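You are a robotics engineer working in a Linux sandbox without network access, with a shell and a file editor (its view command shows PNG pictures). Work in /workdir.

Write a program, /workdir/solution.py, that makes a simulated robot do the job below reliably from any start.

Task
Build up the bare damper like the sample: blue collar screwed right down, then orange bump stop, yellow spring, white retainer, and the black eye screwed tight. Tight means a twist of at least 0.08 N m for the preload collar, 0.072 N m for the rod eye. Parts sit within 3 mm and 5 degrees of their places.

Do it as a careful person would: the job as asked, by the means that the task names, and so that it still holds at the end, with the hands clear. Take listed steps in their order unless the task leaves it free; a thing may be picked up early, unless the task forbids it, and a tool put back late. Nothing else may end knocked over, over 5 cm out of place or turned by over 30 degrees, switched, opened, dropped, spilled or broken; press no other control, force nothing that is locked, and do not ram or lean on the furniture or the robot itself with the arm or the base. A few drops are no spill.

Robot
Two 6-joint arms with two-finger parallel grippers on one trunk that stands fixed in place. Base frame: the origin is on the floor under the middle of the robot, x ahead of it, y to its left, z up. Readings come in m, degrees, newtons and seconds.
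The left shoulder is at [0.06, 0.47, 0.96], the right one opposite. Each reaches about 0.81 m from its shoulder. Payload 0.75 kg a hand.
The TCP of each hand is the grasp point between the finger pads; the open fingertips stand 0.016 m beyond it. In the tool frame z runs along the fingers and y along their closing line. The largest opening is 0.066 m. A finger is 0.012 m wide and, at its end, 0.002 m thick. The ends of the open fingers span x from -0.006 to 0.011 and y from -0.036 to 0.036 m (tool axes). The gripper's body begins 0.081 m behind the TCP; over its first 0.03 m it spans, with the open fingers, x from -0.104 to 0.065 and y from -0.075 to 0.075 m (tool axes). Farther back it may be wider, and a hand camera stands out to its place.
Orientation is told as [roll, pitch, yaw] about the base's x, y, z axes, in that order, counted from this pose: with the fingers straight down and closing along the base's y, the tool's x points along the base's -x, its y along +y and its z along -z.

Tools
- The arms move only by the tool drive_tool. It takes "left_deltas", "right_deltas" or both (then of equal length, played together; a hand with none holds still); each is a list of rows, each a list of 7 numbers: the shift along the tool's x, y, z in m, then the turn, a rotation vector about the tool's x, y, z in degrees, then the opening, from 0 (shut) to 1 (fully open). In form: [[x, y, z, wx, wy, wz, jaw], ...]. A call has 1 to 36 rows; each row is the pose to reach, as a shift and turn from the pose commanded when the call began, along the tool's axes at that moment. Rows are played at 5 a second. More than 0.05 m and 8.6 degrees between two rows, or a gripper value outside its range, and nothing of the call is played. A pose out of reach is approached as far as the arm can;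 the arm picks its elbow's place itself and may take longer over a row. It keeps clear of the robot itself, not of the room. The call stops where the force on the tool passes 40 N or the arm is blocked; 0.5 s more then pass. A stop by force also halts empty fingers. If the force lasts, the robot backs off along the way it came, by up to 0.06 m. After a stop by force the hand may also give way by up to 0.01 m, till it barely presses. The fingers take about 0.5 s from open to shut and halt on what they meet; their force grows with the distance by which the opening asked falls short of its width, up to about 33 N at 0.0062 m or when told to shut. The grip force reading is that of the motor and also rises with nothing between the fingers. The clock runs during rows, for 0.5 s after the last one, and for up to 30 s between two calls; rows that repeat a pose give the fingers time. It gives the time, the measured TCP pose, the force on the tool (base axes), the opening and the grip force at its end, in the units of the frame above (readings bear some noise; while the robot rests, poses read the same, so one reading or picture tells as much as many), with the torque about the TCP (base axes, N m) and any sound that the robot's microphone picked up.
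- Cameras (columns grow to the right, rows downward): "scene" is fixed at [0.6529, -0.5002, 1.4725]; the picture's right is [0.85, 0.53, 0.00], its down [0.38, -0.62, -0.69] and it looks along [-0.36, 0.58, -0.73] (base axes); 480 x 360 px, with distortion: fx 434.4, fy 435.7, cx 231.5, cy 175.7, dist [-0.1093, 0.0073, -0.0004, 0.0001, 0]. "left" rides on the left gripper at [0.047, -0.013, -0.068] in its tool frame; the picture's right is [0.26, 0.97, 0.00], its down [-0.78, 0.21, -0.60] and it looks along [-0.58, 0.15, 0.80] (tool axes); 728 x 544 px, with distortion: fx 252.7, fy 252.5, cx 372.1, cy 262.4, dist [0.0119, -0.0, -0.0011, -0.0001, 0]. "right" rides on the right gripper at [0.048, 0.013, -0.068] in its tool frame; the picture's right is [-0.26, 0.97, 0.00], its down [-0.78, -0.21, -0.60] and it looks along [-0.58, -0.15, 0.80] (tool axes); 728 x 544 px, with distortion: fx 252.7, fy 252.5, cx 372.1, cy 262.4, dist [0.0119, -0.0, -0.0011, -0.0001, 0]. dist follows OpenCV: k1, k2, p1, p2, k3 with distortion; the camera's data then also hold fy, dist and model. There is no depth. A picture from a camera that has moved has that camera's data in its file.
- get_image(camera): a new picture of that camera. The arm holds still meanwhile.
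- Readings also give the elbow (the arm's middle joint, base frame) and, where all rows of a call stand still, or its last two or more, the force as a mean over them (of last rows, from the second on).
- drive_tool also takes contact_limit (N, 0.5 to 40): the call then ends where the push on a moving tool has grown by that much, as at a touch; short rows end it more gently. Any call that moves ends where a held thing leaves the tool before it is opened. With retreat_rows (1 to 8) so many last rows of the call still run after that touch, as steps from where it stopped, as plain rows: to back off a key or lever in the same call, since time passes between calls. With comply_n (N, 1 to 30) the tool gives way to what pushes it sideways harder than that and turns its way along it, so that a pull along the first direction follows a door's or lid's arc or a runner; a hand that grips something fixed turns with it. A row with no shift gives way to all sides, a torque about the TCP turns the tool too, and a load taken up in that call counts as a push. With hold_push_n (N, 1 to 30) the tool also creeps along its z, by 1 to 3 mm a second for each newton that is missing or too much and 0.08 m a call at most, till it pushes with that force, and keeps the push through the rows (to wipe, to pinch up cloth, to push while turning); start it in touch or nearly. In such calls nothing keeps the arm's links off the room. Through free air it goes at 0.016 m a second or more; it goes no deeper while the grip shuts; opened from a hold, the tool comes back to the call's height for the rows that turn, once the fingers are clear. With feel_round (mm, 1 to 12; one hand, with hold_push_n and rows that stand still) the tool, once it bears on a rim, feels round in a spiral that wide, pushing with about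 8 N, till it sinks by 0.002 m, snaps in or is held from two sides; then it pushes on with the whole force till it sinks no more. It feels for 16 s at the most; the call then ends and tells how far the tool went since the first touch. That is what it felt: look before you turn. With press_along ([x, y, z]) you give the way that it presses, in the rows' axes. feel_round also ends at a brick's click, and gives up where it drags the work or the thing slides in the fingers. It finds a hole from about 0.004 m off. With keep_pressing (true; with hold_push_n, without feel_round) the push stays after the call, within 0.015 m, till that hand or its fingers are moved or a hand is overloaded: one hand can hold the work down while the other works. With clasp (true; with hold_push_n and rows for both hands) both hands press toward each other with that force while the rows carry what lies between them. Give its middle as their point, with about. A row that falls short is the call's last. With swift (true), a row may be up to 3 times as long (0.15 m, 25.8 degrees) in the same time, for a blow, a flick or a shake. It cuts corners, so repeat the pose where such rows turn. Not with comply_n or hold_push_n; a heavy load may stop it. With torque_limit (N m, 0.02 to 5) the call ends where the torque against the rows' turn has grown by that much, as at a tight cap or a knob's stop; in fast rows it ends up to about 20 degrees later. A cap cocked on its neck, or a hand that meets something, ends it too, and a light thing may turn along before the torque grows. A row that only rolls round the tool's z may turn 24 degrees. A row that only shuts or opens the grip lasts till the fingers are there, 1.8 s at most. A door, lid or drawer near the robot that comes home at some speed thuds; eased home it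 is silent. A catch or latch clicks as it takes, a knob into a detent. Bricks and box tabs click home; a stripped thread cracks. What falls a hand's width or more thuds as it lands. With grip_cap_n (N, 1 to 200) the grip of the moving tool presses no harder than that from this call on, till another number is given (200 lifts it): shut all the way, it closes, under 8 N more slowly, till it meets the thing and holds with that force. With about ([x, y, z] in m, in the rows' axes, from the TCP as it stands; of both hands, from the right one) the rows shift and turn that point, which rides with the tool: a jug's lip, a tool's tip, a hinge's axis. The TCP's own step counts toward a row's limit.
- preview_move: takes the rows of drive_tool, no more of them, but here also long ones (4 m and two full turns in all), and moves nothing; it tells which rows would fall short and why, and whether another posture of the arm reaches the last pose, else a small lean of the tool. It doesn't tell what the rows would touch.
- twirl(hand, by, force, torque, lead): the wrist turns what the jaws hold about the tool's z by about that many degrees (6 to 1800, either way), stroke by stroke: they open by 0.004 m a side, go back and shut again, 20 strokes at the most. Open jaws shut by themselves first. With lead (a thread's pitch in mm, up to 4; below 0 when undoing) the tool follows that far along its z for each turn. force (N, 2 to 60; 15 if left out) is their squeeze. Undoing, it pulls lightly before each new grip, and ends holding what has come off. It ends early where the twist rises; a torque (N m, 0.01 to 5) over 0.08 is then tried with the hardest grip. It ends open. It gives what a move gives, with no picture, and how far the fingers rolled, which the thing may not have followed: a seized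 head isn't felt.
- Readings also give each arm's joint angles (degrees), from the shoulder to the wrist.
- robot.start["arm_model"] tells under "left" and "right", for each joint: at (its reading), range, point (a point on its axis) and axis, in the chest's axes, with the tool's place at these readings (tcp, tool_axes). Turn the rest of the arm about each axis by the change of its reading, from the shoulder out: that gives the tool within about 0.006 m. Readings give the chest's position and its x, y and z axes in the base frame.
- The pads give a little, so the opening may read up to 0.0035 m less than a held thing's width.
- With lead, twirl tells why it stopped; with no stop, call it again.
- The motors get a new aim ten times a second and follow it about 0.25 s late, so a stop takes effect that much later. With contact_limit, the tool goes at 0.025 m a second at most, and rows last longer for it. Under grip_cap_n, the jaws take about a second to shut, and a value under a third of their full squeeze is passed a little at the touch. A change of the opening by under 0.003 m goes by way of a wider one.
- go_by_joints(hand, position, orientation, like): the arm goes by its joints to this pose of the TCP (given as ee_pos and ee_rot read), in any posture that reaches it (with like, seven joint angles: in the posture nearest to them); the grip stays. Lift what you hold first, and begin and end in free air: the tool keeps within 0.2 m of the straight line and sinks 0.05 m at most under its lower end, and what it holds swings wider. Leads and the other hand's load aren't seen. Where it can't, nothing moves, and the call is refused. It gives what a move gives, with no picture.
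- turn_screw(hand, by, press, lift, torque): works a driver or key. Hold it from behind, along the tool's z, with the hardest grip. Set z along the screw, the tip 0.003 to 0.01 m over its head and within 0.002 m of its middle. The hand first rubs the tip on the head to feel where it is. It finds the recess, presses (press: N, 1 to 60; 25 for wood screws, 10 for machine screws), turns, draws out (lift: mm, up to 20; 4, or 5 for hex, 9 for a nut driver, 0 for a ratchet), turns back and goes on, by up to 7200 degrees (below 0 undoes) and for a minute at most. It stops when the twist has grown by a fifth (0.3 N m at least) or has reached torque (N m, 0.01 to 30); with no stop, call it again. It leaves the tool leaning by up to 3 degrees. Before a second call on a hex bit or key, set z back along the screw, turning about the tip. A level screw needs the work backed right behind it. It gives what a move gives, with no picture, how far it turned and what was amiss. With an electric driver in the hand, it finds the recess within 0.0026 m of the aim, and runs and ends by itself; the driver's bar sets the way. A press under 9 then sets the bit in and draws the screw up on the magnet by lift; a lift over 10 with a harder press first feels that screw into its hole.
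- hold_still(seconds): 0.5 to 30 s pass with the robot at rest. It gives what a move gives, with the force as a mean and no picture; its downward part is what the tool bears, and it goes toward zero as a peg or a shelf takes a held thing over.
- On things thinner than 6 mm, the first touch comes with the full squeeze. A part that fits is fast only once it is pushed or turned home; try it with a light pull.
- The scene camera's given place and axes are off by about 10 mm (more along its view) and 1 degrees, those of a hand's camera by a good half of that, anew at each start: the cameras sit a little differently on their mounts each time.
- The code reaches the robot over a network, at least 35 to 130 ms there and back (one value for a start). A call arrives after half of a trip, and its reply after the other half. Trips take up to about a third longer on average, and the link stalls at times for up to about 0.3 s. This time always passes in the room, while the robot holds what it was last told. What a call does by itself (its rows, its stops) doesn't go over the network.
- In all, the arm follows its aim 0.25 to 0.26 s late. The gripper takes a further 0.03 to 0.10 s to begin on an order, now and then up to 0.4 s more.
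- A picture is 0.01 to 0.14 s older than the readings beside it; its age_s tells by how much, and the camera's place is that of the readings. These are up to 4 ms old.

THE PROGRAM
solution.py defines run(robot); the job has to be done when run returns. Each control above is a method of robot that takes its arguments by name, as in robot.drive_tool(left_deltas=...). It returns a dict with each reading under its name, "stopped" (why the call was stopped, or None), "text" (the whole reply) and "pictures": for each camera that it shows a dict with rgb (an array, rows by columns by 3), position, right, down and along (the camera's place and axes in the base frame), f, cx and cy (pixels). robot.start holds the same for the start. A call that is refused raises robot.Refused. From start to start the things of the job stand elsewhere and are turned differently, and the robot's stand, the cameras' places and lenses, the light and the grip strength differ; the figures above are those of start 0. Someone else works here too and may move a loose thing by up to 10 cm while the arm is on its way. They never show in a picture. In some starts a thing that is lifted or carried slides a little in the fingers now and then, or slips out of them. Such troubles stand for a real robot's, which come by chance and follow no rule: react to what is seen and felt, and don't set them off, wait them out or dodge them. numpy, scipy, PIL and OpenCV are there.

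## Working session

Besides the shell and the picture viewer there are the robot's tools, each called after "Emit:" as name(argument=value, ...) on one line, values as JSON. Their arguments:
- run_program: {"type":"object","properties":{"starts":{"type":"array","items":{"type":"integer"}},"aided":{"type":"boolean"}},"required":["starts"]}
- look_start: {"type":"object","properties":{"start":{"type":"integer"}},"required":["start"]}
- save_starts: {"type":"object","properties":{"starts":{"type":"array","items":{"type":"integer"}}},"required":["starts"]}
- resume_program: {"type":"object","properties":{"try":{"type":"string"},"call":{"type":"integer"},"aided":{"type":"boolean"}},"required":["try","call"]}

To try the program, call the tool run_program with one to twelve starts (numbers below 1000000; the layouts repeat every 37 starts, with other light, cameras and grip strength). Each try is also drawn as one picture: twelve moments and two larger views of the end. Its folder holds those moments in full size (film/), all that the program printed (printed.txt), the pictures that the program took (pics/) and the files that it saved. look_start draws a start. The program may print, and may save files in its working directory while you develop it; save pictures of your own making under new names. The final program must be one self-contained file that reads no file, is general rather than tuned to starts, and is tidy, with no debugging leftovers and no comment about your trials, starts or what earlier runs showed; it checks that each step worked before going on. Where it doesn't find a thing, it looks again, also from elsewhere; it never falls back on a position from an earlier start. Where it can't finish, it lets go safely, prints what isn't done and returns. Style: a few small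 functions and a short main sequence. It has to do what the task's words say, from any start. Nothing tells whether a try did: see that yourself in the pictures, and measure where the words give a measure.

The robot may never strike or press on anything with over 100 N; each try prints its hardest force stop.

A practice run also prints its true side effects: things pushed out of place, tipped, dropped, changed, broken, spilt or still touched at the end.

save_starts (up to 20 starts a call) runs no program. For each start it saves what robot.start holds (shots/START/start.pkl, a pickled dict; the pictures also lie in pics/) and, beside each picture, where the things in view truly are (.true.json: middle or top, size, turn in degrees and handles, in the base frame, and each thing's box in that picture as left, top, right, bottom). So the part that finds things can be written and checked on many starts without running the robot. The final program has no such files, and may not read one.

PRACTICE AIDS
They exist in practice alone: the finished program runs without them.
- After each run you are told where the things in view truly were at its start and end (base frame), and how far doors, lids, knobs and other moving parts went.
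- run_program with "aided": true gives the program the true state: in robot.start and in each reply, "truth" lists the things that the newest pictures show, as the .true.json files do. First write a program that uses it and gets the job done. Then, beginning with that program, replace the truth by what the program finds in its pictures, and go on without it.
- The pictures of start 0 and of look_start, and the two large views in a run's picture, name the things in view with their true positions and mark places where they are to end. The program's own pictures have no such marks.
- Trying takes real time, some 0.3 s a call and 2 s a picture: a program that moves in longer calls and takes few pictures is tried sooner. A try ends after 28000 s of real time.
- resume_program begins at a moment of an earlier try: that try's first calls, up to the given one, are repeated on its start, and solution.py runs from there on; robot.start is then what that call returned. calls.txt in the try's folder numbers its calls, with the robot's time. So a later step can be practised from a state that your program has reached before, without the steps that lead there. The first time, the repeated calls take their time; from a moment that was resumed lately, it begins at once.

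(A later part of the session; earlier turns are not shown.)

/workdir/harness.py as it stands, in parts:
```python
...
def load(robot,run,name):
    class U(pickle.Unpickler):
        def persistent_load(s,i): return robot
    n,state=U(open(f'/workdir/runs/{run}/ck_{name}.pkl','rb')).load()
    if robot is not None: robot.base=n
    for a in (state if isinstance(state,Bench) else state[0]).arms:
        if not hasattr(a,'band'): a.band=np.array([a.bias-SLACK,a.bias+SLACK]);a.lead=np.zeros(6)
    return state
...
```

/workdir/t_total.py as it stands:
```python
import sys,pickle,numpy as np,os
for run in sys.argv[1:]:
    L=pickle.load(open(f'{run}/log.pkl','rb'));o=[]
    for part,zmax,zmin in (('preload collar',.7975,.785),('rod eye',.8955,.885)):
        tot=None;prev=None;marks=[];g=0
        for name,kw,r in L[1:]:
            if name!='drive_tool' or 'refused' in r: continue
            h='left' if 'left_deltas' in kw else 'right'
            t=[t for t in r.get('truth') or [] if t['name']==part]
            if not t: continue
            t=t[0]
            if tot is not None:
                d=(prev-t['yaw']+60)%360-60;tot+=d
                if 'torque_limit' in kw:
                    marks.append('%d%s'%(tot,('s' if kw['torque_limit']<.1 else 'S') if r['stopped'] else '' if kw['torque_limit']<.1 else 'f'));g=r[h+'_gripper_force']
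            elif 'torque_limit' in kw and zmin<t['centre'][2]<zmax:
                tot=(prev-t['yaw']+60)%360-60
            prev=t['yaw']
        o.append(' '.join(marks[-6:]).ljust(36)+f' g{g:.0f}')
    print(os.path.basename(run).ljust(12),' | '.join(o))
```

Emit:
run_program(starts=[87,88,89,90,91,92,93,94], aided=true)

```text
start 87: the program ran to its end; ended at 1175 s after 632 calls; force stops 0; side effects: none; picture: runs/036_start87/film.png
truly, at the start (base frame, m): bump stop middle [0.402, -0.03, 0.756], turned 52.0 degrees; coil spring middle [0.365, 0.157, 0.787], turned 107.0 degrees; spring retainer middle [0.553, -0.203, 0.754], turned 110.0 degrees; preload collar middle [0.382, 0.067, 0.754], turned -24.0 degrees; rod eye middle [0.493, -0.184, 0.765], turned -98.0 degrees; wheel nut middle [0.442, 0.216, 0.78], turned -75.0 degrees; wheel nut middle [0.41, 0.247, 0.78], turned -25.0 degrees; hub carrier middle [0.445, 0.216, 0.766], turned -75.0 degrees; hub carrier middle [0.411, 0.25, 0.766], turned -25.0 degrees; model shock absorber middle [0.482, 0.178, 0.757], turned -45.0 degrees; model shock absorber middle [0.507, 0.153, 0.757], turned -45.0 degrees; shock absorber rod middle [0.5, 0.196, 0.757], slid to -0.0 (shut 0.0, open 0.011); tester switch middle [0.516, 0.247, 0.78], slid to 0.0 (shut 0.0, open 0.01); shock absorber rod middle [0.525, 0.171, 0.757], slid to -0.0 (shut 0.0, open 0.011); tester knob middle [0.541, 0.265, 0.782], turned to 45.0 degrees (shut 0.0, open 135.0); drive shaft middle [0.402, 0.345, 0.753], turned -49.0 degrees
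truly, at the end (base frame, m): bump stop middle [0.478, -0.003, 0.844], turned 78.0 degrees; coil spring middle [0.477, -0.004, 0.833], turned 87.0 degrees; spring retainer middle [0.478, -0.004, 0.869], turned 143.0 degrees; preload collar middle [0.477, -0.004, 0.791], turned -92.0 degrees; rod eye middle [0.477, -0.004, 0.889], turned -167.0 degrees; drive shaft middle [0.402, 0.345, 0.753], turned -49.0 degrees; wheel nut middle [0.41, 0.247, 0.78], turned -25.0 degrees; drive shaft middle [0.417, 0.361, 0.753], turned -39.0 degrees; gearbox cover middle [0.332, 0.57, 0.761], turned -139.0 degrees; hub carrier middle [0.411, 0.25, 0.766], turned -25.0 degrees; model rear wing middle [0.488, 0.417, 0.781], turned 39.0 degrees; wheel nut middle [0.442, 0.216, 0.78], turned -75.0 degrees; hub carrier middle [0.445, 0.216, 0.766], turned -75.0 degrees; tester switch middle [0.516, 0.247, 0.78], slid to 0.0 (shut 0.0, open 0.01); tester knob middle [0.541, 0.265, 0.782], turned to 45.0 degrees (shut 0.0, open 135.0); nine volt battery middle [0.564, 0.311, 0.778], turned -45.0 degrees
truly, parts that move: shock absorber rod slides from 0 (shut) to 11 (open) mm: -0 at the start, -0 to -0 on the way, -0 at the end; tester switch slides from 0 (shut) to 10 (open) mm: 0 at the start, 0 to 0 on the way, 0 at the end; tester knob turns from 0 (shut) to 135 (open) degrees: 45 at the start, 45 to 45 on the way, 45 at the end; top desk cabinet drawer slides from 0 (shut) to 315 (open) mm: 0 at the start, 0 to 0 on the way, 0 at the end
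!! call 252 white retainer: it is not where it was hand z0.799 T[ 628 -191  754] y116 t0
!! call 297 white retainer: it is not where it was hand z0.7725 T[ 630 -195  754] y114 t0
!! call 342 white retainer: it is not where it was hand z0.7764 T[ 628 -200  754] y114 t0
collar T[477  -4 791] y-92 t0 | stop T[478  -3 844] y78 t0 | spring T[477  -4 833] y87 t0 | retainer T[478  -4 869] y143 t0 | eye T[477  -4 889] y-167 t0

start 88: the program ran to its end; ended at 810 s after 408 calls; force stops 0; side effects: none; picture: runs/036_start88/film.png
truly, at the start (base frame, m): bump stop middle [0.335, 0.07, 0.756], turned -84.0 degrees; coil spring middle [0.47, 0.048, 0.787], turned 79.0 degrees; spring retainer middle [0.353, -0.141, 0.754], turned 39.0 degrees; preload collar middle [0.302, 0.019, 0.754], turned 171.0 degrees; rod eye middle [0.286, -0.112, 0.765], turned 158.0 degrees; wheel nut middle [0.565, 0.14, 0.78], turned -120.0 degrees; wide model wheel middle [0.58, -0.24, 0.776], turned -90.0 degrees; narrow model wheel middle [0.575, -0.135, 0.771], turned -40.0 degrees; hub carrier middle [0.567, 0.139, 0.766], turned -120.0 degrees; model shock absorber middle [0.567, 0.085, 0.757], turned -90.0 degrees; cooling head middle [0.41, -0.455, 0.764], turned -90.0 degrees; model shock absorber middle [0.567, 0.05, 0.757], turned -90.0 degrees; hub carrier middle [0.568, 0.186, 0.766], turned -70.0 degrees; shock absorber rod middle [0.592, 0.085, 0.757], slid to -0.0 (shut 0.0, open 0.011); shock absorber rod middle [0.592, 0.05, 0.757], slid to -0.0 (shut 0.0, open 0.011); silencer middle [0.515, -0.428, 0.757], turned -90.0 degrees
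truly, at the end (base frame, m): bump stop middle [0.435, -0.04, 0.844], turned -69.0 degrees; coil spring middle [0.436, -0.04, 0.833], turned 61.0 degrees; spring retainer middle [0.435, -0.04, 0.869], turned -22.0 degrees; preload collar middle [0.435, -0.04, 0.791], turned 67.0 degrees; rod eye middle [0.435, -0.04, 0.889], turned -67.0 degrees; cooling head middle [0.41, -0.455, 0.764], turned -90.0 degrees; cylinder liner middle [0.39, -0.525, 0.755], turned -90.0 degrees; silencer middle [0.515, -0.428, 0.757], turned -90.0 degrees
truly, parts that move: shock absorber rod slides from 0 (shut) to 11 (open) mm: -0 at the start, -0 to -0 on the way, -0 at the end; tester switch slides from 0 (shut) to 10 (open) mm: 0 at the start, 0 to 0 on the way, 0 at the end; tester knob turns from 0 (shut) to 135 (open) degrees: 45 at the start, 45 to 45 on the way, 45 at the end; servo arm turns from -70 (shut) to 70 (open) degrees: 20 at the start, 20 to 20 on the way, 20 at the end; top desk cabinet drawer slides from 0 (shut) to 315 (open) mm: 0 at the start, 0 to 0 on the way, 0 at the end
collar T[435 -40 791] y67 t0 | stop T[435 -40 844] y-69 t0 | spring T[436 -40 833] y61 t0 | retainer T[435 -40 869] y-22 t0 | eye T[435 -40 889] y-67 t0

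start 89: the program ran to its end; ended at 801 s after 402 calls; force stops 0; side effects: none; picture: runs/036_start89/film.png
truly, at the start (base frame, m): bump stop middle [0.349, 0.037, 0.756], turned 59.0 degrees; coil spring middle [0.443, 0.165, 0.787], turned 143.0 degrees; spring retainer middle [0.37, -0.135, 0.754], turned 149.0 degrees; preload collar middle [0.435, 0.059, 0.754], turned 171.0 degrees; rod eye middle [0.324, -0.121, 0.765], turned 113.0 degrees; hub carrier middle [0.567, 0.139, 0.766], turned -120.0 degrees; hub carrier middle [0.568, 0.186, 0.766], turned -70.0 degrees; model shock absorber middle [0.567, 0.085, 0.757], turned -90.0 degrees; model shock absorber middle [0.567, 0.05, 0.757], turned -90.0 degrees; shock absorber rod middle [0.592, 0.085, 0.757], slid to -0.0 (shut 0.0, open 0.011); shock absorber rod middle [0.592, 0.05, 0.757], slid to -0.0 (shut 0.0, open 0.011); tester switch middle [0.64, 0.11, 0.78], slid to 0.0 (shut 0.0, open 0.01); narrow model wheel middle [0.575, -0.135, 0.771], turned -40.0 degrees; drive shaft middle [0.628, 0.26, 0.753], turned -94.0 degrees; tester knob middle [0.67, 0.105, 0.782], turned to 45.0 degrees (shut 0.0, open 135.0)
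truly, at the end (base frame, m): bump stop middle [0.435, -0.04, 0.844], turned 78.0 degrees; coil spring middle [0.435, -0.041, 0.833], turned 120.0 degrees; spring retainer middle [0.435, -0.04, 0.869], turned -174.0 degrees; preload collar middle [0.435, -0.04, 0.791], turned -174.0 degrees; rod eye middle [0.435, -0.04, 0.889], turned -30.0 degrees; cooling head middle [0.41, -0.455, 0.764], turned -90.0 degrees; cylinder liner middle [0.39, -0.525, 0.755], turned -90.0 degrees; silencer middle [0.515, -0.428, 0.757], turned -90.0 degrees
truly, parts that move: shock absorber rod slides from 0 (shut) to 11 (open) mm: -0 at the start, -0 to -0 on the way, -0 at the end; tester switch slides from 0 (shut) to 10 (open) mm: 0 at the start, 0 to 0 on the way, 0 at the end; tester knob turns from 0 (shut) to 135 (open) degrees: 45 at the start, 45 to 45 on the way, 45 at the end; servo arm turns from -70 (shut) to 70 (open) degrees: 20 at the start, 20 to 20 on the way, 20 at the end; top desk cabinet drawer slides from 0 (shut) to 315 (open) mm: 0 at the start, 0 to 0 on the way, 0 at the end
collar T[435 -40 791] y-174 t0 | stop T[435 -40 844] y78 t0 | spring T[435 -41 833] y120 t0 | retainer T[435 -40 869] y-174 t0 | eye T[435 -40 889] y-30 t0

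start 90: the program ran to its end; ended at 944 s after 492 calls; force stops 0; side effects: none; picture: runs/036_start90/film.png
truly, at the start (base frame, m): bump stop middle [0.436, 0.051, 0.756], turned -107.0 degrees; coil spring middle [0.504, 0.103, 0.787], turned 14.0 degrees; spring retainer middle [0.449, -0.127, 0.754], turned 90.0 degrees; preload collar middle [0.398, 0.197, 0.754], turned -24.0 degrees; rod eye middle [0.479, 0.034, 0.765], turned 52.0 degrees
truly, at the end (base frame, m): bump stop middle [0.485, -0.04, 0.844], turned -128.0 degrees; coil spring middle [0.485, -0.04, 0.833], turned 12.0 degrees; spring retainer middle [0.485, -0.04, 0.869], turned 66.0 degrees; preload collar middle [0.485, -0.04, 0.791], turned -39.0 degrees; rod eye middle [0.485, -0.04, 0.889], turned -89.0 degrees; cooling head middle [0.46, -0.455, 0.764], turned -90.0 degrees; silencer middle [0.565, -0.428, 0.757], turned -90.0 degrees
truly, parts that move: shock absorber rod slides from 0 (shut) to 11 (open) mm: -0 at the start, -0 to -0 on the way, -0 at the end; tester switch slides from 0 (shut) to 10 (open) mm: 0 at the start, 0 to 0 on the way, 0 at the end; tester knob turns from 0 (shut) to 135 (open) degrees: 45 at the start, 45 to 45 on the way, 45 at the end; servo arm turns from -70 (shut) to 70 (open) degrees: 20 at the start, 20 to 20 on the way, 20 at the end; top desk cabinet drawer slides from 0 (shut) to 315 (open) mm: 0 at the start, 0 to 0 on the way, 0 at the end
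!! call 40 blue collar: it is not where it was hand z0.8001 T[406 112 754] y-25 t0
collar T[485 -40 791] y-39 t0 | stop T[485 -40 844] y-128 t0 | spring T[485 -40 833] y12 t0 | retainer T[485 -40 869] y66 t0 | eye T[485 -40 889] y-89 t0

start 91: the program ran to its end; ended at 785 s after 382 calls; force stops 0; side effects: none; picture: runs/036_start91/film.png
truly, at the start (base frame, m): bump stop middle [0.236, 0.094, 0.756], turned 153.0 degrees; coil spring middle [0.343, 0.047, 0.787], turned -65.0 degrees; spring retainer middle [0.548, -0.002, 0.754], turned 132.0 degrees; preload collar middle [0.519, 0.136, 0.754], turned 76.0 degrees; rod eye middle [0.36, 0.161, 0.765], turned 10.0 degrees; wheel nut middle [0.442, 0.287, 0.78], turned -75.0 degrees; wheel nut middle [0.41, 0.318, 0.78], turned -25.0 degrees; hub carrier middle [0.445, 0.287, 0.766], turned -75.0 degrees; hub carrier middle [0.411, 0.321, 0.766], turned -25.0 degrees; model shock absorber middle [0.482, 0.249, 0.757], turned -45.0 degrees; shock absorber rod middle [0.5, 0.267, 0.757], slid to -0.0 (shut 0.0, open 0.011); model shock absorber middle [0.507, 0.224, 0.757], turned -45.0 degrees; tester switch middle [0.516, 0.318, 0.78], slid to 0.0 (shut 0.0, open 0.01); shock absorber rod middle [0.525, 0.242, 0.757], slid to -0.0 (shut 0.0, open 0.011); tester knob middle [0.541, 0.336, 0.782], turned to 45.0 degrees (shut 0.0, open 135.0); drive shaft middle [0.401, 0.416, 0.753], turned -49.0 degrees
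truly, at the end (base frame, m): bump stop middle [0.477, 0.067, 0.844], turned -82.0 degrees; coil spring middle [0.478, 0.067, 0.833], turned -49.0 degrees; spring retainer middle [0.477, 0.067, 0.869], turned -112.0 degrees; preload collar middle [0.477, 0.067, 0.791], turned -2.0 degrees; rod eye middle [0.477, 0.067, 0.889], turned -33.0 degrees; drive shaft middle [0.401, 0.416, 0.753], turned -49.0 degrees; hub carrier middle [0.411, 0.321, 0.766], turned -25.0 degrees; drive shaft middle [0.417, 0.432, 0.753], turned -39.0 degrees; hub carrier middle [0.445, 0.287, 0.766], turned -75.0 degrees; model rear wing middle [0.488, 0.488, 0.781], turned 39.0 degrees; model shock absorber middle [0.482, 0.249, 0.757], turned -45.0 degrees; shock absorber rod middle [0.5, 0.267, 0.757], slid to -0.0 (shut 0.0, open 0.011); servo tester middle [0.549, 0.344, 0.763], turned -45.0 degrees; model shock absorber middle [0.507, 0.224, 0.757], turned -45.0 degrees; shock absorber rod middle [0.525, 0.242, 0.757], slid to -0.0 (shut 0.0, open 0.011)
truly, parts that move: shock absorber rod slides from 0 (shut) to 11 (open) mm: -0 at the start, -0 to -0 on the way, -0 at the end; tester switch slides from 0 (shut) to 10 (open) mm: 0 at the start, 0 to 0 on the way, 0 at the end; tester knob turns from 0 (shut) to 135 (open) degrees: 45 at the start, 45 to 45 on the way, 45 at the end; servo arm turns from -70 (shut) to 70 (open) degrees: 20 at the start, 20 to 20 on the way, 20 at the end; top desk cabinet drawer slides from 0 (shut) to 315 (open) mm: 0 at the start, 0 to 0 on the way, 0 at the end
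collar T[477  67 791] y-2 t0 | stop T[477  67 844] y-82 t0 | spring T[478  67 833] y-49 t0 | retainer T[477  67 869] y-112 t0 | eye T[477  67 889] y-33 t0

start 92: the program ran to its end; ended at 856 s after 409 calls; force stops 0; side effects: none; picture: runs/036_start92/film.png
truly, at the start (base frame, m): bump stop middle [0.396, 0.189, 0.756], turned 83.0 degrees; coil spring middle [0.46, 0.224, 0.787], turned 18.0 degrees; spring retainer middle [0.381, -0.045, 0.754], turned 24.0 degrees; preload collar middle [0.461, 0.041, 0.754], turned -102.0 degrees; rod eye middle [0.362, -0.219, 0.765], turned -82.0 degrees; narrow model wheel middle [0.625, -0.135, 0.771], turned -40.0 degrees; wide model wheel middle [0.63, -0.24, 0.776], turned -90.0 degrees; model shock absorber middle [0.617, 0.05, 0.757], turned -90.0 degrees; cooling head middle [0.46, -0.455, 0.764], turned -90.0 degrees; model shock absorber middle [0.617, 0.085, 0.757], turned -90.0 degrees; shock absorber rod middle [0.642, 0.05, 0.757], slid to -0.0 (shut 0.0, open 0.011)
truly, at the end (base frame, m): bump stop middle [0.485, -0.04, 0.844], turned 82.0 degrees; coil spring middle [0.485, -0.04, 0.833], turned 28.0 degrees; spring retainer middle [0.485, -0.04, 0.869], turned -45.0 degrees; preload collar middle [0.485, -0.04, 0.791], turned -78.0 degrees; rod eye middle [0.485, -0.04, 0.889], turned 101.0 degrees; cooling head middle [0.46, -0.455, 0.764], turned -90.0 degrees; cylinder liner middle [0.44, -0.525, 0.755], turned -90.0 degrees; silencer middle [0.565, -0.428, 0.757], turned -90.0 degrees
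truly, parts that move: shock absorber rod slides from 0 (shut) to 11 (open) mm: -0 at the start, -0 to -0 on the way, -0 at the end; tester switch slides from 0 (shut) to 10 (open) mm: 0 at the start, 0 to 0 on the way, 0 at the end; tester knob turns from 0 (shut) to 135 (open) degrees: 45 at the start, 45 to 45 on the way, 45 at the end; servo arm turns from -70 (shut) to 70 (open) degrees: 20 at the start, 20 to 20 on the way, 20 at the end
collar T[485 -40 791] y-78 t0 | stop T[485 -40 844] y82 t0 | spring T[485 -40 833] y28 t0 | retainer T[485 -40 869] y-45 t0 | eye T[485 -40 889] y101 t0

start 93: the program ran to its end; ended at 802 s after 376 calls; force stops 0; side effects: none; picture: runs/036_start93/film.png
truly, at the start (base frame, m): bump stop middle [0.371, 0.007, 0.756], turned 178.0 degrees; coil spring middle [0.348, 0.176, 0.787], turned -34.0 degrees; spring retainer middle [0.329, -0.103, 0.754], turned -32.0 degrees; preload collar middle [0.412, 0.1, 0.754], turned 142.0 degrees; rod eye middle [0.301, -0.185, 0.765], turned 51.0 degrees; narrow model wheel middle [0.575, -0.135, 0.771], turned -40.0 degrees; wide model wheel middle [0.58, -0.24, 0.776], turned -90.0 degrees; cooling head middle [0.41, -0.455, 0.764], turned -90.0 degrees; wheel nut middle [0.565, 0.185, 0.78], turned -70.0 degrees; model shock absorber middle [0.567, 0.05, 0.757], turned -90.0 degrees; hub carrier middle [0.567, 0.139, 0.766], turned -120.0 degrees; model shock absorber middle [0.567, 0.085, 0.757], turned -90.0 degrees; hub carrier middle [0.568, 0.186, 0.766], turned -70.0 degrees; silencer middle [0.515, -0.428, 0.757], turned -90.0 degrees; shock absorber rod middle [0.592, 0.05, 0.757], slid to -0.0 (shut 0.0, open 0.011)
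truly, at the end (base frame, m): bump stop middle [0.435, -0.04, 0.844], turned -160.0 degrees; coil spring middle [0.434, -0.04, 0.833], turned -35.0 degrees; spring retainer middle [0.435, -0.04, 0.869], turned 123.0 degrees; preload collar middle [0.435, -0.04, 0.791], turned 117.0 degrees; rod eye middle [0.435, -0.04, 0.889], turned -78.0 degrees; cooling head middle [0.41, -0.455, 0.764], turned -90.0 degrees; cylinder liner middle [0.39, -0.525, 0.755], turned -90.0 degrees; silencer middle [0.515, -0.428, 0.757], turned -90.0 degrees
truly, parts that move: shock absorber rod slides from 0 (shut) to 11 (open) mm: -0 at the start, -0 to -0 on the way, -0 at the end; tester switch slides from 0 (shut) to 10 (open) mm: 0 at the start, 0 to 0 on the way, 0 at the end; tester knob turns from 0 (shut) to 135 (open) degrees: 45 at the start, 45 to 45 on the way, 45 at the end; servo arm turns from -70 (shut) to 70 (open) degrees: 20 at the start, 20 to 20 on the way, 20 at the end; top desk cabinet drawer slides from 0 (shut) to 315 (open) mm: 0 at the start, 0 to 0 on the way, 0 at the end
collar T[435 -40 791] y117 t0 | stop T[435 -40 844] y-160 t0 | spring T[434 -40 833] y-35 t0 | retainer T[435 -40 869] y123 t0 | eye T[435 -40 889] y-78 t0

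start 94: the program ran to its end; ended at 829 s after 411 calls; force stops 0; side effects: none; picture: runs/036_start94/film.png
truly, at the start (base frame, m): bump stop middle [0.281, -0.101, 0.756], turned 154.0 degrees; coil spring middle [0.308, 0.091, 0.787], turned 58.0 degrees; spring retainer middle [0.38, -0.254, 0.754], turned 42.0 degrees; preload collar middle [0.335, -0.063, 0.754], turned -85.0 degrees; rod eye middle [0.339, -0.177, 0.765], turned -64.0 degrees; wheel nut middle [0.565, 0.04, 0.78], turned -120.0 degrees; wheel nut middle [0.565, 0.085, 0.78], turned -70.0 degrees; hub carrier middle [0.567, 0.038, 0.766], turned -120.0 degrees; hub carrier middle [0.568, 0.086, 0.766], turned -70.0 degrees; model shock absorber middle [0.567, -0.015, 0.757], turned -90.0 degrees; model shock absorber middle [0.567, -0.05, 0.757], turned -90.0 degrees; shock absorber rod middle [0.592, -0.015, 0.757], slid to -0.0 (shut 0.0, open 0.011); tester switch middle [0.64, 0.01, 0.78], slid to 0.0 (shut 0.0, open 0.01); drive shaft middle [0.628, 0.16, 0.753], turned -94.0 degrees; tester knob middle [0.67, 0.005, 0.782], turned to 45.0 degrees (shut 0.0, open 135.0); narrow model wheel middle [0.575, -0.235, 0.771], turned -40.0 degrees
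truly, at the end (base frame, m): bump stop middle [0.435, -0.14, 0.844], turned 6.0 degrees; coil spring middle [0.434, -0.14, 0.833], turned -25.0 degrees; spring retainer middle [0.435, -0.14, 0.869], turned -17.0 degrees; preload collar middle [0.435, -0.14, 0.791], turned -111.0 degrees; rod eye middle [0.435, -0.14, 0.889], turned -121.0 degrees; cooling head middle [0.41, -0.555, 0.764], turned -90.0 degrees; cylinder liner middle [0.39, -0.625, 0.755], turned -90.0 degrees; silencer middle [0.515, -0.528, 0.757], turned -90.0 degrees; wide model wheel middle [0.58, -0.34, 0.776], turned -90.0 degrees
truly, parts that move: shock absorber rod slides from 0 (shut) to 11 (open) mm: -0 at the start, -0 to -0 on the way, -0 at the end; tester switch slides from 0 (shut) to 10 (open) mm: 0 at the start, 0 to 0 on the way, 0 at the end; tester knob turns from 0 (shut) to 135 (open) degrees: 45 at the start, 45 to 45 on the way, 45 at the end; servo arm turns from -70 (shut) to 70 (open) degrees: 20 at the start, 20 to 20 on the way, 20 at the end; top desk cabinet drawer slides from 0 (shut) to 315 (open) mm: 0 at the start, 0 to 0 on the way, 0 at the end; second desk cabinet drawer slides from 0 (shut) to 315 (open) mm: 0 at the start, 0 to 0 on the way, 0 at the end
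collar T[ 435 -140  791] y-111 t0 | stop T[ 435 -140  844] y6 t0 | spring T[ 434 -140  833] y-25 t0 | retainer T[ 435 -140  869] y-17 t0 | eye T[ 435 -140  889] y-121 t0
```

```bash
cd /workdir && grep -n -E "retainer|place|!!|stock|grip" runs/036_start87/dbg.txt | sed -n 1,80p; python t_total.py runs/036_* 2>&1 | tail -10; cat t_v.py
```

```text
1:  stock blue collar 0.98 E[ 2.  -3.   0.3] t0/0
2:  stock orange bump stop 1.0 E[ 1. -2.  0.] t0/0
3:  stock yellow spring 0.8 E[ 3. -4.  0.] t0/0
4:  stock white retainer 0.85 E[-1.  -3.   0.5] t0/0
5:  stock black rod eye 0.73 E[ 1. -4.  0.] t0/0
8:  place [1.] E[ 4.1 -3.1 -1.3] t0/0
9:  place [1. 1.] E[ 4.2 -3.1 -1.4] t0/0
10:  place [1. 1. 1.] E[ 4.4 -3.1 -1.6] t0/0
11:  grip [-1.5 -0.6 -0.5  4.7 -2.8 -1.3] 0.0328
39:  place [1.] E[ 2.1 -3.1 -0.8] t0/0
40:  place [1. 1.] E[ 2.6 -2.8 -1.9] t0/0
41:  place [1. 1. 1.] E[ 2.5 -3.4 -1.4] t0/0
42:  grip [-0.2  0.1 -0.4 -0.9 -2.7 -4.2] 0.0147
55:  place [1.] E[ 3.4 -1.   0.4] t0/0
56:  place [1.   0.94] E[ 3.2 -0.8  0.5] t0/0
57:  place [1.   0.94 0.84] E[ 3.1 -0.8  0.5] t0/0
58:  grip [  0.7  -0.9   1.4  -6.6 -10.5  -0.2] 0.0292
67:white retainer plan 0.76 right 25 -2 [ -7. 103.]
68:  place [1.] E[-0.5 -4.6  1.3] t0/0
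69:  place [0.14 0.2 ] E[-72.5 -21.8   1.2] t0/0
70:The white retainer: it is not where it was.
71:!! call 252 white retainer: it is not where it was hand z0.799 T[ 628 -191  754] y116 t0
72:  stock white retainer 0.9 E[-1.  -4.   0.5] t0/0
73:  stock black rod eye 0.83 E[ 0. -3.  0.] t0/0
74:white retainer plan 0.62 right 25 56 [ -7. 103.]
75:  place [1.] E[ 0.3 -6.   1.7] t0/0
76:  place [1. 1.] E[ 0.6 -5.8  0.4] t0/0
77:  place [0.01 0.   1.  ] E[ 0.3 -7.   1. ] t0/0
78:The white retainer: it is not where it was.
79:!! call 297 white retainer: it is not where it was hand z0.7725 T[ 630 -195  754] y114 t0
80:  stock white retainer 0.8 E[ 0.  -4.   0.5] t0/0
81:  stock black rod eye 0.77 E[ 1. -4.  0.] t0/0
82:white retainer plan 1.43 right 25 11 [ -7. 103.]
83:  place [1.] E[ 0.2 -5.5  1.1] t0/0
84:  place [1. 1.] E[ 0.3 -5.7  0.9] t0/0
85:  place [0. 0. 1.] E[-0.8 -6.   1.4] t0/0
86:The white retainer: it is not where it was.
87:!! call 342 white retainer: it is not where it was hand z0.7764 T[ 628 -200  754] y114 t0
88:  stock white retainer 0.73 E[ 0.  -4.   0.5] t0/0
89:  stock black rod eye 0.79 E[ 0. -3.  0.] t0/0
90:white retainer plan 1.62 right 25 55 [ -7. 103.]
91:  place [1.] E[-0.2 -6.   1.5] t0/0
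92:  place [1. 1.] E[ 0.  -6.   0.9] t0/0
93:  place [1. 1. 1.] E[ 0.1 -6.1  0.8] t0/0
94:  grip [-3.5  4.7 -0.7 -1.5  0.2  8.8] 0.0305
111:  place [0.96] E[ 0.4 -4.4 -0.5] t0/0
112:  place [0.94 0.96] E[ 0.5 -4.6 -0.6] t0/0
113:  place [0.94 0.95 0.97] E[ 0.4 -4.8 -0.2] t0/0
114:  grip [  0.6   0.3   1.5  -0.2 -13.3  -0.2] 0.0129
036_start87  1439S 1439S 1439f 1438f 1440f 1440f  g33 | 1496S 1497S 1498f 1474f 1499f 1522f  g33
036_start88  1431f 1440f 1426f 1426f 1440f 1440S  g33 | 1504f 1521f 1506f 1506f 1549f 1556S  g33
036_start89  1464f 1464f 1464f 1447f 1464f 1464f  g33 | 1519f 1529f 1529f 1512f 1529f 1551f  g33
036_start90  1439s 1439S 1439S 1439S 1439f 1439S  g33 | 1509s 1514S 1516S 1518S 1554f 1565S  g33
036_start91  1514S 1514f 1514S 1514f 1514f 1514f  g33 | 1490S 1501f 1504S 1504f 1497f 1520f  g33
036_start92  1440s 1440S 1440f 1440f 1440f 1440f  g21 | 1493s 1495S 1498f 1504f 1528f 1531f  g21
036_start93  1457s 1458f 1457S 1457S 1458S 1458f  g26 | 1466s 1489f 1491S 1493S 1508S 1523f  g26
036_start94  1438S 1440S 1440f 1440f 1440f 1440f  g24 | 1472S 1481S 1480f 1471f 1494f 1514f  g24
import sys
from off import *
b,vs=views_of(sys.argv[1])
ns=list(map(int,sys.argv[2:]))
print([v.n for v in vs])
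ims=[cv2.resize(v.rgb[150:430,200:520],None,fx=1.5,fy=1.5,interpolation=cv2.INTER_CUBIC) for v in vs if v.n in ns]
from PIL import Image
if ims: Image.fromarray(np.hstack(ims)).save('/tmp/v.png')
```

```bash
cd /workdir && cat t_log.py; python t_log.py 036_start87 272 300; python t_v.py 036_start87 0
```

```text
import sys,logs,numpy as np
L=logs.pickle.load(open(f'runs/{sys.argv[1]}/log.pkl','rb'))
a=int(sys.argv[2]) if len(sys.argv)>2 else 0
b=int(sys.argv[3]) if len(sys.argv)>3 else 10**9
n=0
for name,kw,r in L[1:]:
    if name=='note': continue
    n+=1
    if n<a or n>b or name=='get_image': continue
    if 'refused' in r: print(n,name,r);continue
    h='left' if 'left_deltas' in kw or kw.get('hand')=='left' else 'right'
    rows=kw.get(h+'_deltas',[[0]*7])
    print(n,h[0],len(rows),np.round(np.array(rows[-1])*[1000,1000,1000,1,1,1,66],1),'|',r['time'],np.round(r[h+'_ee_pos'],4),r[h+'_joint angles'],'F',r[h+'_ft_force'],'M',r[h+'_moment'],r[h+'_grip_width'],r[h+'_gripper_force'],r['stopped'] or '',{k:v for k,v in kw.items() if 'deltas' not in k} or '')
273 l 9 [ 22.4 -98.5  18.6  -8.4  -5.6 -23.9  66. ] | 521.4 [0.25  0.138 0.995] [70.6, 6.5, 0.0, 96.8, -20.4, 80.0, 99.5] F [-2.4, 8.7, -2.2] M [-0.26, 0.0, -0.11] 0.0659 0.0  
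275 l 12 [-43.8 -70.3  43.5 -10.9  10.1 -38.5  66. ] | 524.6 [0.329 0.097 0.97 ] [57.8, 25.7, 0.0, 71.6, -8.3, 89.2, 122.7] F [-7.0, 9.8, -2.8] M [-0.18, -0.2, -0.08] 0.0659 0.1  
277 l 26 [ 61.2  -7.2 -20.1  12.8   4.6  99.9  66. ] | 530.5 [0.31  0.038 0.977] [60.4, 27.1, 0.0, 67.4, -1.1, 82.5, 25.3] F [-6.7, 11.1, -2.9] M [-0.19, -0.16, 0.0] 0.0659 0.0  
279 l 9 [ -6.2 129.7   8.3 -15.2  15.3  -8.3  66. ] | 533.0 [0.386 0.134 0.966] [49.9, 35.6, 0.0, 57.2, -10.0, 103.5, 21.9] F [-9.8, 11.8, -3.6] M [-0.28, -0.11, -0.07] 0.0659 0.1  
281 l 18 [-15.7  34.9  -9.8  18.4 -30.3  52.4  66. ] | 537.4 [0.419 0.156 0.973] [36.1, 19.2, 0.0, 81.8, 12.6, 71.8, -47.5] F [-3.8, 2.4, -4.3] M [-0.04, -0.23, 0.09] 0.0659 0.0  
283 l 12 [ 67.8  60.3 -19.   12.6  -4.5  38.5  66. ] | 540.5 [0.468 0.236 0.982] [21.1, 26.6, 0.0, 70.0, 20.8, 89.9, -100.9] F [-11.1, 4.2, -3.1] M [0.0, -0.22, 0.11] 0.0659 0.0  
285 l 21 [ -60.4 -165.2   56.1  -40.   -13.9  -75.9   66. ] | 545.4 [0.288 0.257 0.954] [44.6, -23.4, 0.0, 140.8, -5.1, 29.2, 13.2] F [8.0, -4.9, 0.2] M [0.15, 0.2, 0.06] 0.0659 0.0  
287 l 11 [  34.4   73.2 -138.8  -13.8   33.5  -38.8   66. ] | 552.0 [0.244 0.382 1.051] [24.4, -28.7, 0.0, 119.0, 1.2, 90.9, 29.2] F [-5.1, 1.7, -5.3] M [-0.04, -0.26, 0.04] 0.0659 0.0  
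288 r 1 [-1.7 -0.8 -1.1 -0.4 -0.1  0.5 66. ] | 552.8 [ 0.262 -0.384  1.052] [24.1, -27.9, 0.0, 118.2, -1.2, 87.7, 26.1] F [-1.7, 0.3, 0.6] M [-0.18, 0.24, 0.01] 0.0658 0.0  
289 r 22 [-339.1  233.7  119.7  -13.4  -21.5  -59.3   66. ] | 557.9 [ 0.616 -0.166  0.942] [24.9, 46.9, 0.0, 42.5, 12.7, 69.3, -35.5] F [-18.5, -8.1, -3.9] M [0.05, -0.28, -0.06] 0.0658 0.0  
290 r 9 [49.8 -9.5 87.3  0.5 -0.2  0.6 66. ] | 560.3 [ 0.623 -0.177  0.849] [23.6, 50.1, 0.0, 54.7, 15.6, 53.8, -41.0] F [3.1, 1.6, 4.3] M [-0.13, 0.22, 0.08] 0.0658 0.1  
292 r 13 [24.9 -4.9 41.9  0.2  0.2  0.3 49.6] | 563.7 [ 0.626 -0.184  0.799] [23.0, 54.4, 0.0, 56.4, 16.7, 48.3, -43.4] F [3.5, 2.0, 4.1] M [-0.06, 0.27, 0.02] 0.0499 0.1  
293 r 3 [ 2.5 -3.4 -0.4  0.1  0.1  0.4 49.6] | 564.9 [ 0.627 -0.188  0.797] [22.5, 54.5, 0.0, 56.5, 16.7, 48.3, -43.4] F [-3.4, -1.0, 2.5] M [-0.02, -0.08, -0.01] 0.0499 0.0  
295 r 7 [ 2.5 14.7 22.3 -0.4 -0.1 -1.3 49.6] | 567.1 [ 0.622 -0.177  0.778] [23.7, 56.4, 0.0, 56.7, 17.2, 46.2, -44.4] F [3.2, 0.4, 3.6] M [-0.13, 0.26, 0.05] 0.0499 0.0  
296 r 3 [  8.1 -13.4  -2.5   0.5   0.1   1.3  49.6] | 568.3 [ 0.625 -0.188  0.772] [22.6, 56.9, 0.0, 56.7, 17.2, 46.2, -44.2] F [-15.0, -5.6, 2.8] M [0.09, -0.19, -0.06] 0.0499 0.1  
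298 r 18 [ -78.1  -11.9 -170.1    1.2   -0.1    2.6   49.6] | 572.8 [ 0.63  -0.195  0.942] [22.2, 47.9, 0.0, 40.5, 12.1, 71.2, -33.5] F [-8.9, -3.9, -5.3] M [0.17, -0.2, -0.05] 0.0499 0.0  
299 r 17 [ 127.8  271.8 -135.9    6.5    8.5   16.3   66. ] | 576.8 [ 0.309 -0.168  1.014] [54.0, -2.8, 0.0, 103.8, -7.8, 64.2, 19.8] F [6.2, 7.0, -0.7] M [0.22, -0.09, 0.05] 0.0656 0.1  
[3, 5, 7, 9, 11, 13, 15, 17, 20, 22, 24, 26, 28, 30, 32, 34, 39, 41, 45, 49, 53, 55, 158, 163, 169, 171, 178, 183, 208, 214, 216, 218, 223, 227, 229, 239, 243, 249, 252, 255, 257, 259, 261, 263, 265, 267, 269, 272, 274, 276, 278, 280, 282, 284, 286, 291, 294, 297, 300, 302, 304, 306, 308, 310, 312, 314, 317, 319, 321, 323, 325, 327, 329, 331, 336, 339, 342, 345, 347, 349, 351, 353, 355, 357, 359, 362, 364, 366, 368, 370, 372, 374, 376, 381, 385, 387, 394, 399, 432, 437, 439, 441, 447, 452, 471, 599, 605]
```

```bash
cd /workdir && cat t_band2.py; cat > t_band3.py <<'EOF'
import sys,logs,numpy as np
np.set_printoptions(suppress=True,linewidth=200,precision=2)
L=logs.pickle.load(open(f'runs/{sys.argv[1]}/log.pkl','rb'))
a,b=int(sys.argv[2]),int(sys.argv[3]);n=0
for e in L[1:]:
    if e[0]!='note': n+=1;last=e;continue
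    if a<=n<=b:
        v=e[1] if isinstance(e[1],(tuple,list)) else e[1:]
        _,name,a0,aims,q0,q1,band=v
        d=np.degrees
        print(n,name[0],len(aims),'dq',d(q1-q0)[:3],'aim-q',d(aims[-1]-q1)[:3],'lastrows',d(aims[-1]-aims[max(0,len(aims)-4)])[:3],'band',d(band[0][:3]),d(band[1][:3]))
EOF
python t_band3.py 036_start87 244 345 | grep " r "
```

```text
import sys,logs,numpy as np
np.set_printoptions(precision=2,suppress=True,linewidth=220)
L=logs.pickle.load(open(f'runs/{sys.argv[1]}/log.pkl','rb'));n=0
for name,kw,r in L[1:]:
    if name!='note': n+=1;last=r;continue
    _,h,a0,aims,q0,q,band=r
    if int(sys.argv[2])<=n<=int(sys.argv[3]):
        print(n,h[0],'aim-q',np.degrees(aims[-1]-q)[:3],'dq',np.degrees(q-q0)[:3],'daim',np.degrees(aims[-1]-a0)[:3],'band',np.degrees(band[:,:3]).T.ravel(),last.get('text','')[:0])Traceback (most recent call last):
  File "/workdir/t_band3.py", line 9, in <module>
    _,name,a0,aims,q0,q1,band=v
    ^^^^^^^^^^^^^^^^^^^^^^^^^
ValueError: not enough values to unpack (expected 7, got 2)
```

```bash
cd /workdir && rm t_band3.py; python t_band2.py 036_start87 236 345 | grep " r "
```

```text
246 r aim-q [ 2.6   0.12 -0.52] dq [-1.02 -0.59  0.29] daim [-0.65  0.    0.02] band [ 2.25  2.37  0.12  1.23 -0.76 -0.34] 
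247 r aim-q [0.39 0.48 0.06] dq [ 13.09  58.68 -44.4 ] daim [ 10.88  59.04 -43.82] band [ 0.91  1.03 -0.1   0.7  -0.48 -0.13] 
248 r aim-q [0.36 0.57 0.89] dq [-1.43  6.73  7.62] daim [-1.46  6.82  8.45] band [ 0.53  1.03 -0.17  0.63 -0.48  0.28] 
250 r aim-q [0.31 0.86 0.39] dq [-0.52  4.35  2.33] daim [-0.57  4.65  1.83] band [ 0.38  1.03 -0.17  0.86 -0.48  0.32] 
251 r aim-q [0.19 0.7  0.48] dq [-0.14  0.16  0.32] daim [-0.26  0.    0.4 ] band [ 0.25  1.03 -0.17  0.7  -0.48  0.38] 
253 r aim-q [ 0.51 -2.05  0.22] dq [ -0.27 -10.33  -9.77] daim [  0.05 -13.07 -10.03] band [ 0.25  1.03 -0.17  0.7  -0.48  0.38] 
254 r aim-q [ 1.5   0.71 -0.93] dq [ 22.6  -43.98  39.58] daim [ 23.59 -41.22  38.43] band [ 0.25  1.36  0.31  1.11 -0.66 -0.14] 
256 r aim-q [ 0.31  2.08 -1.94] dq [ 16.38  19.43 -17.35] daim [ 15.19  20.8  -18.35] band [ 0.25  0.62  0.31  2.08 -1.17 -0.14] 
258 r aim-q [ 0.38  1.43 -0.79] dq [-13.72  21.2  -26.37] daim [-13.64  20.55 -25.22] band [ 0.34  0.62  0.31  1.43 -1.02 -0.14] 
260 r aim-q [ 0.48  1.82 -1.98] dq [ 3.02  0.54 -3.57] daim [ 3.12  0.93 -4.76] band [ 0.34  0.52  0.31  1.82 -1.4  -0.14] 
262 r aim-q [ 0.39  1.61 -1.57] dq [-10.98   8.6  -10.7 ] daim [-11.07   8.39 -10.29] band [ 0.37  0.52  0.31  1.61 -1.47 -0.14] 
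264 r aim-q [ 0.73  0.24 -0.38] dq [-13.54 -16.22  24.09] daim [-13.2  -17.59  25.28] band [ 0.59  0.71  0.24  1.61 -1.47 -0.14] 
266 r aim-q [0.65 0.27 0.26] dq [-14.48   8.6  -12.72] daim [-14.56   8.64 -12.08] band [ 0.61  0.73 -0.15  0.65 -0.78  0.02] 
268 r aim-q [ 2.56 -0.08 -0.21] dq [ 21.72 -51.16  72.09] daim [ 23.63 -51.51  71.62] band [ 0.61  2.01 -0.11  0.69 -0.78 -0.07] 
270 r aim-q [ 2.77  0.66 -0.34] dq [-20.81  -4.99 -21.93] daim [-20.59  -4.25 -22.06] band [ 2.12  2.54 -0.11  0.69 -0.6  -0.07] 
288 r aim-q [ 2.56  0.37 -0.19] dq [-0.44  0.31 -0.41] daim [-0.65  0.03 -0.26] band [ 2.43  2.55 -0.27  0.53 -0.44 -0.07] 
289 r aim-q [ 0.26 -0.46  1.38] dq [  0.86  74.83 -75.71] daim [ -1.44  73.99 -74.13] band [ 0.91  2.55 -0.86 -0.06  0.23  0.58] 
290 r aim-q [ 0.14 -0.11  1.87] dq [-1.4   3.2  12.18] daim [-1.52  3.55 12.66] band [ 0.37  2.55 -0.89 -0.09  0.23  1.09] 
292 r aim-q [-0.04 -0.38  2.16] dq [-0.59  4.19  1.71] daim [-0.77  3.93  2.01] band [ 0.08  2.55 -1.03 -0.23  0.23  1.52] 
293 r aim-q [ 0.01 -0.57  2.21] dq [-0.44  0.19  0.03] daim [-0.39  0.    0.08] band [ 0.03  2.55 -1.2  -0.4   0.23  1.79] 
295 r aim-q [ 0.28 -0.47  2.58] dq [1.17 1.88 0.21] daim [1.44 1.99 0.59] band [ 0.03  2.55 -1.23 -0.43  0.23  2.11] 
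296 r aim-q [-0.11 -0.94  2.64] dq [-1.06  0.47  0.02] daim [-1.45  0.    0.08] band [-0.07  2.55 -1.49 -0.69  0.23  2.32] 
298 r aim-q [ 0.39 -2.52  2.36] dq [ -0.43  -9.03 -16.15] daim [  0.07 -10.6  -16.43] band [-0.07  2.55 -1.49 -0.69  0.23  2.32] 
299 r aim-q [ 1.09 -0.26 -0.27] dq [ 31.78 -50.64  63.26] daim [ 32.48 -48.38  60.63] band [-0.07  1.53 -0.66  0.14  0.03  1.28] 
301 r aim-q [ 0.51  2.2  -2.07] dq [ 14.4   14.47 -15.63] daim [ 13.82  16.94 -17.42] band [-0.07  0.82 -0.66  2.2  -0.81  1.28] 
303 r aim-q [ 0.04  1.57 -1.58] dq [ -9.5   30.1  -42.04] daim [ -9.98  29.47 -41.56] band [ 0.    0.82 -0.66  1.57 -1.12  1.28] 
305 r aim-q [ 0.23  1.86 -2.36] dq [  1.78   5.43 -13.65] daim [  1.97   5.73 -14.43] band [ 0.    0.41 -0.66  1.86 -1.61  1.28] 
307 r aim-q [ 0.09  2.54 -3.48] dq [-7.11  1.57  0.62] daim [-7.25  2.24 -0.5 ] band [ 0.07  0.41 -0.66  2.54 -2.36  1.28] 
309 r aim-q [ 0.22  0.75 -0.41] dq [-14.67  -4.21   6.14] daim [-14.54  -5.99   9.2 ] band [ 0.17  0.41 -0.66  2.54 -2.36  1.28] 
311 r aim-q [ 0.46 -1.21  3.1 ] dq [-10.32   7.79 -13.35] daim [-10.08   5.82  -9.84] band [ 0.35  0.47 -1.61 -0.81 -0.18  2.01] 
313 r aim-q [ 1.79 -1.05  0.39] dq [  7.08 -58.25  99.33] daim [  8.41 -58.08  96.61] band [ 0.35  1.39 -1.33 -0.53 -0.18  1.36] 
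315 r aim-q [ 2.67 -0.7  -0.79] dq [-11.28 -22.99  -5.52] daim [-10.39 -22.63  -6.7 ] band [ 1.98  2.29 -1.01 -0.21 -0.42  1.36] 
333 r aim-q [ 3.   -0.57 -0.  ] dq [-1.02 -0.45 -0.42] daim [-0.7  -0.32  0.37] band [ 2.68  2.8  -0.79  0.01 -0.25  1.36] 
334 r aim-q [ 0.56 -0.04  0.96] dq [  8.14  71.88 -69.83] daim [  5.7   72.41 -68.87] band [ 1.15  1.27 -0.81 -0.01  0.23  1.36] 
335 r aim-q [0.16 0.1  1.6 ] dq [-1.25  4.77 11.38] daim [-1.65  4.91 12.02] band [ 0.46  1.27 -0.81  0.1   0.23  1.46] 
337 r aim-q [0.18 0.08 1.39] dq [-0.85  4.08  2.13] daim [-0.84  4.05  1.92] band [ 0.26  1.27 -0.81  0.08  0.23  1.43] 
338 r aim-q [ 0.27 -0.06  1.71] dq [-0.43  0.14  0.27] daim [-0.33  0.    0.59] band [ 0.27  1.27 -0.84 -0.04  0.23  1.54] 
340 r aim-q [ 0.25 -0.15  1.26] dq [ 1.14  2.11 -1.22] daim [ 1.12  2.02 -1.68] band [ 0.25  0.55 -0.89 -0.09  0.64  1.54] 
341 r aim-q [ 0.17 -0.16  1.27] dq [-0.93  0.02  1.09] daim [-1.01  0.    1.1 ] band [ 0.19  0.55 -0.89 -0.09  0.64  1.43] 
343 r aim-q [ 0.39 -2.63  0.7 ] dq [ -0.19  -9.61 -12.1 ] daim [  0.03 -12.08 -12.67] band [ 0.19  0.55 -0.89 -0.09  0.64  1.43] 
344 r aim-q [ 1.16 -0.2  -0.23] dq [ 24.6  -51.94  58.2 ] daim [ 25.37 -49.5   57.27] band [ 0.19  0.98 -0.54  0.26  0.29  0.77] 
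```

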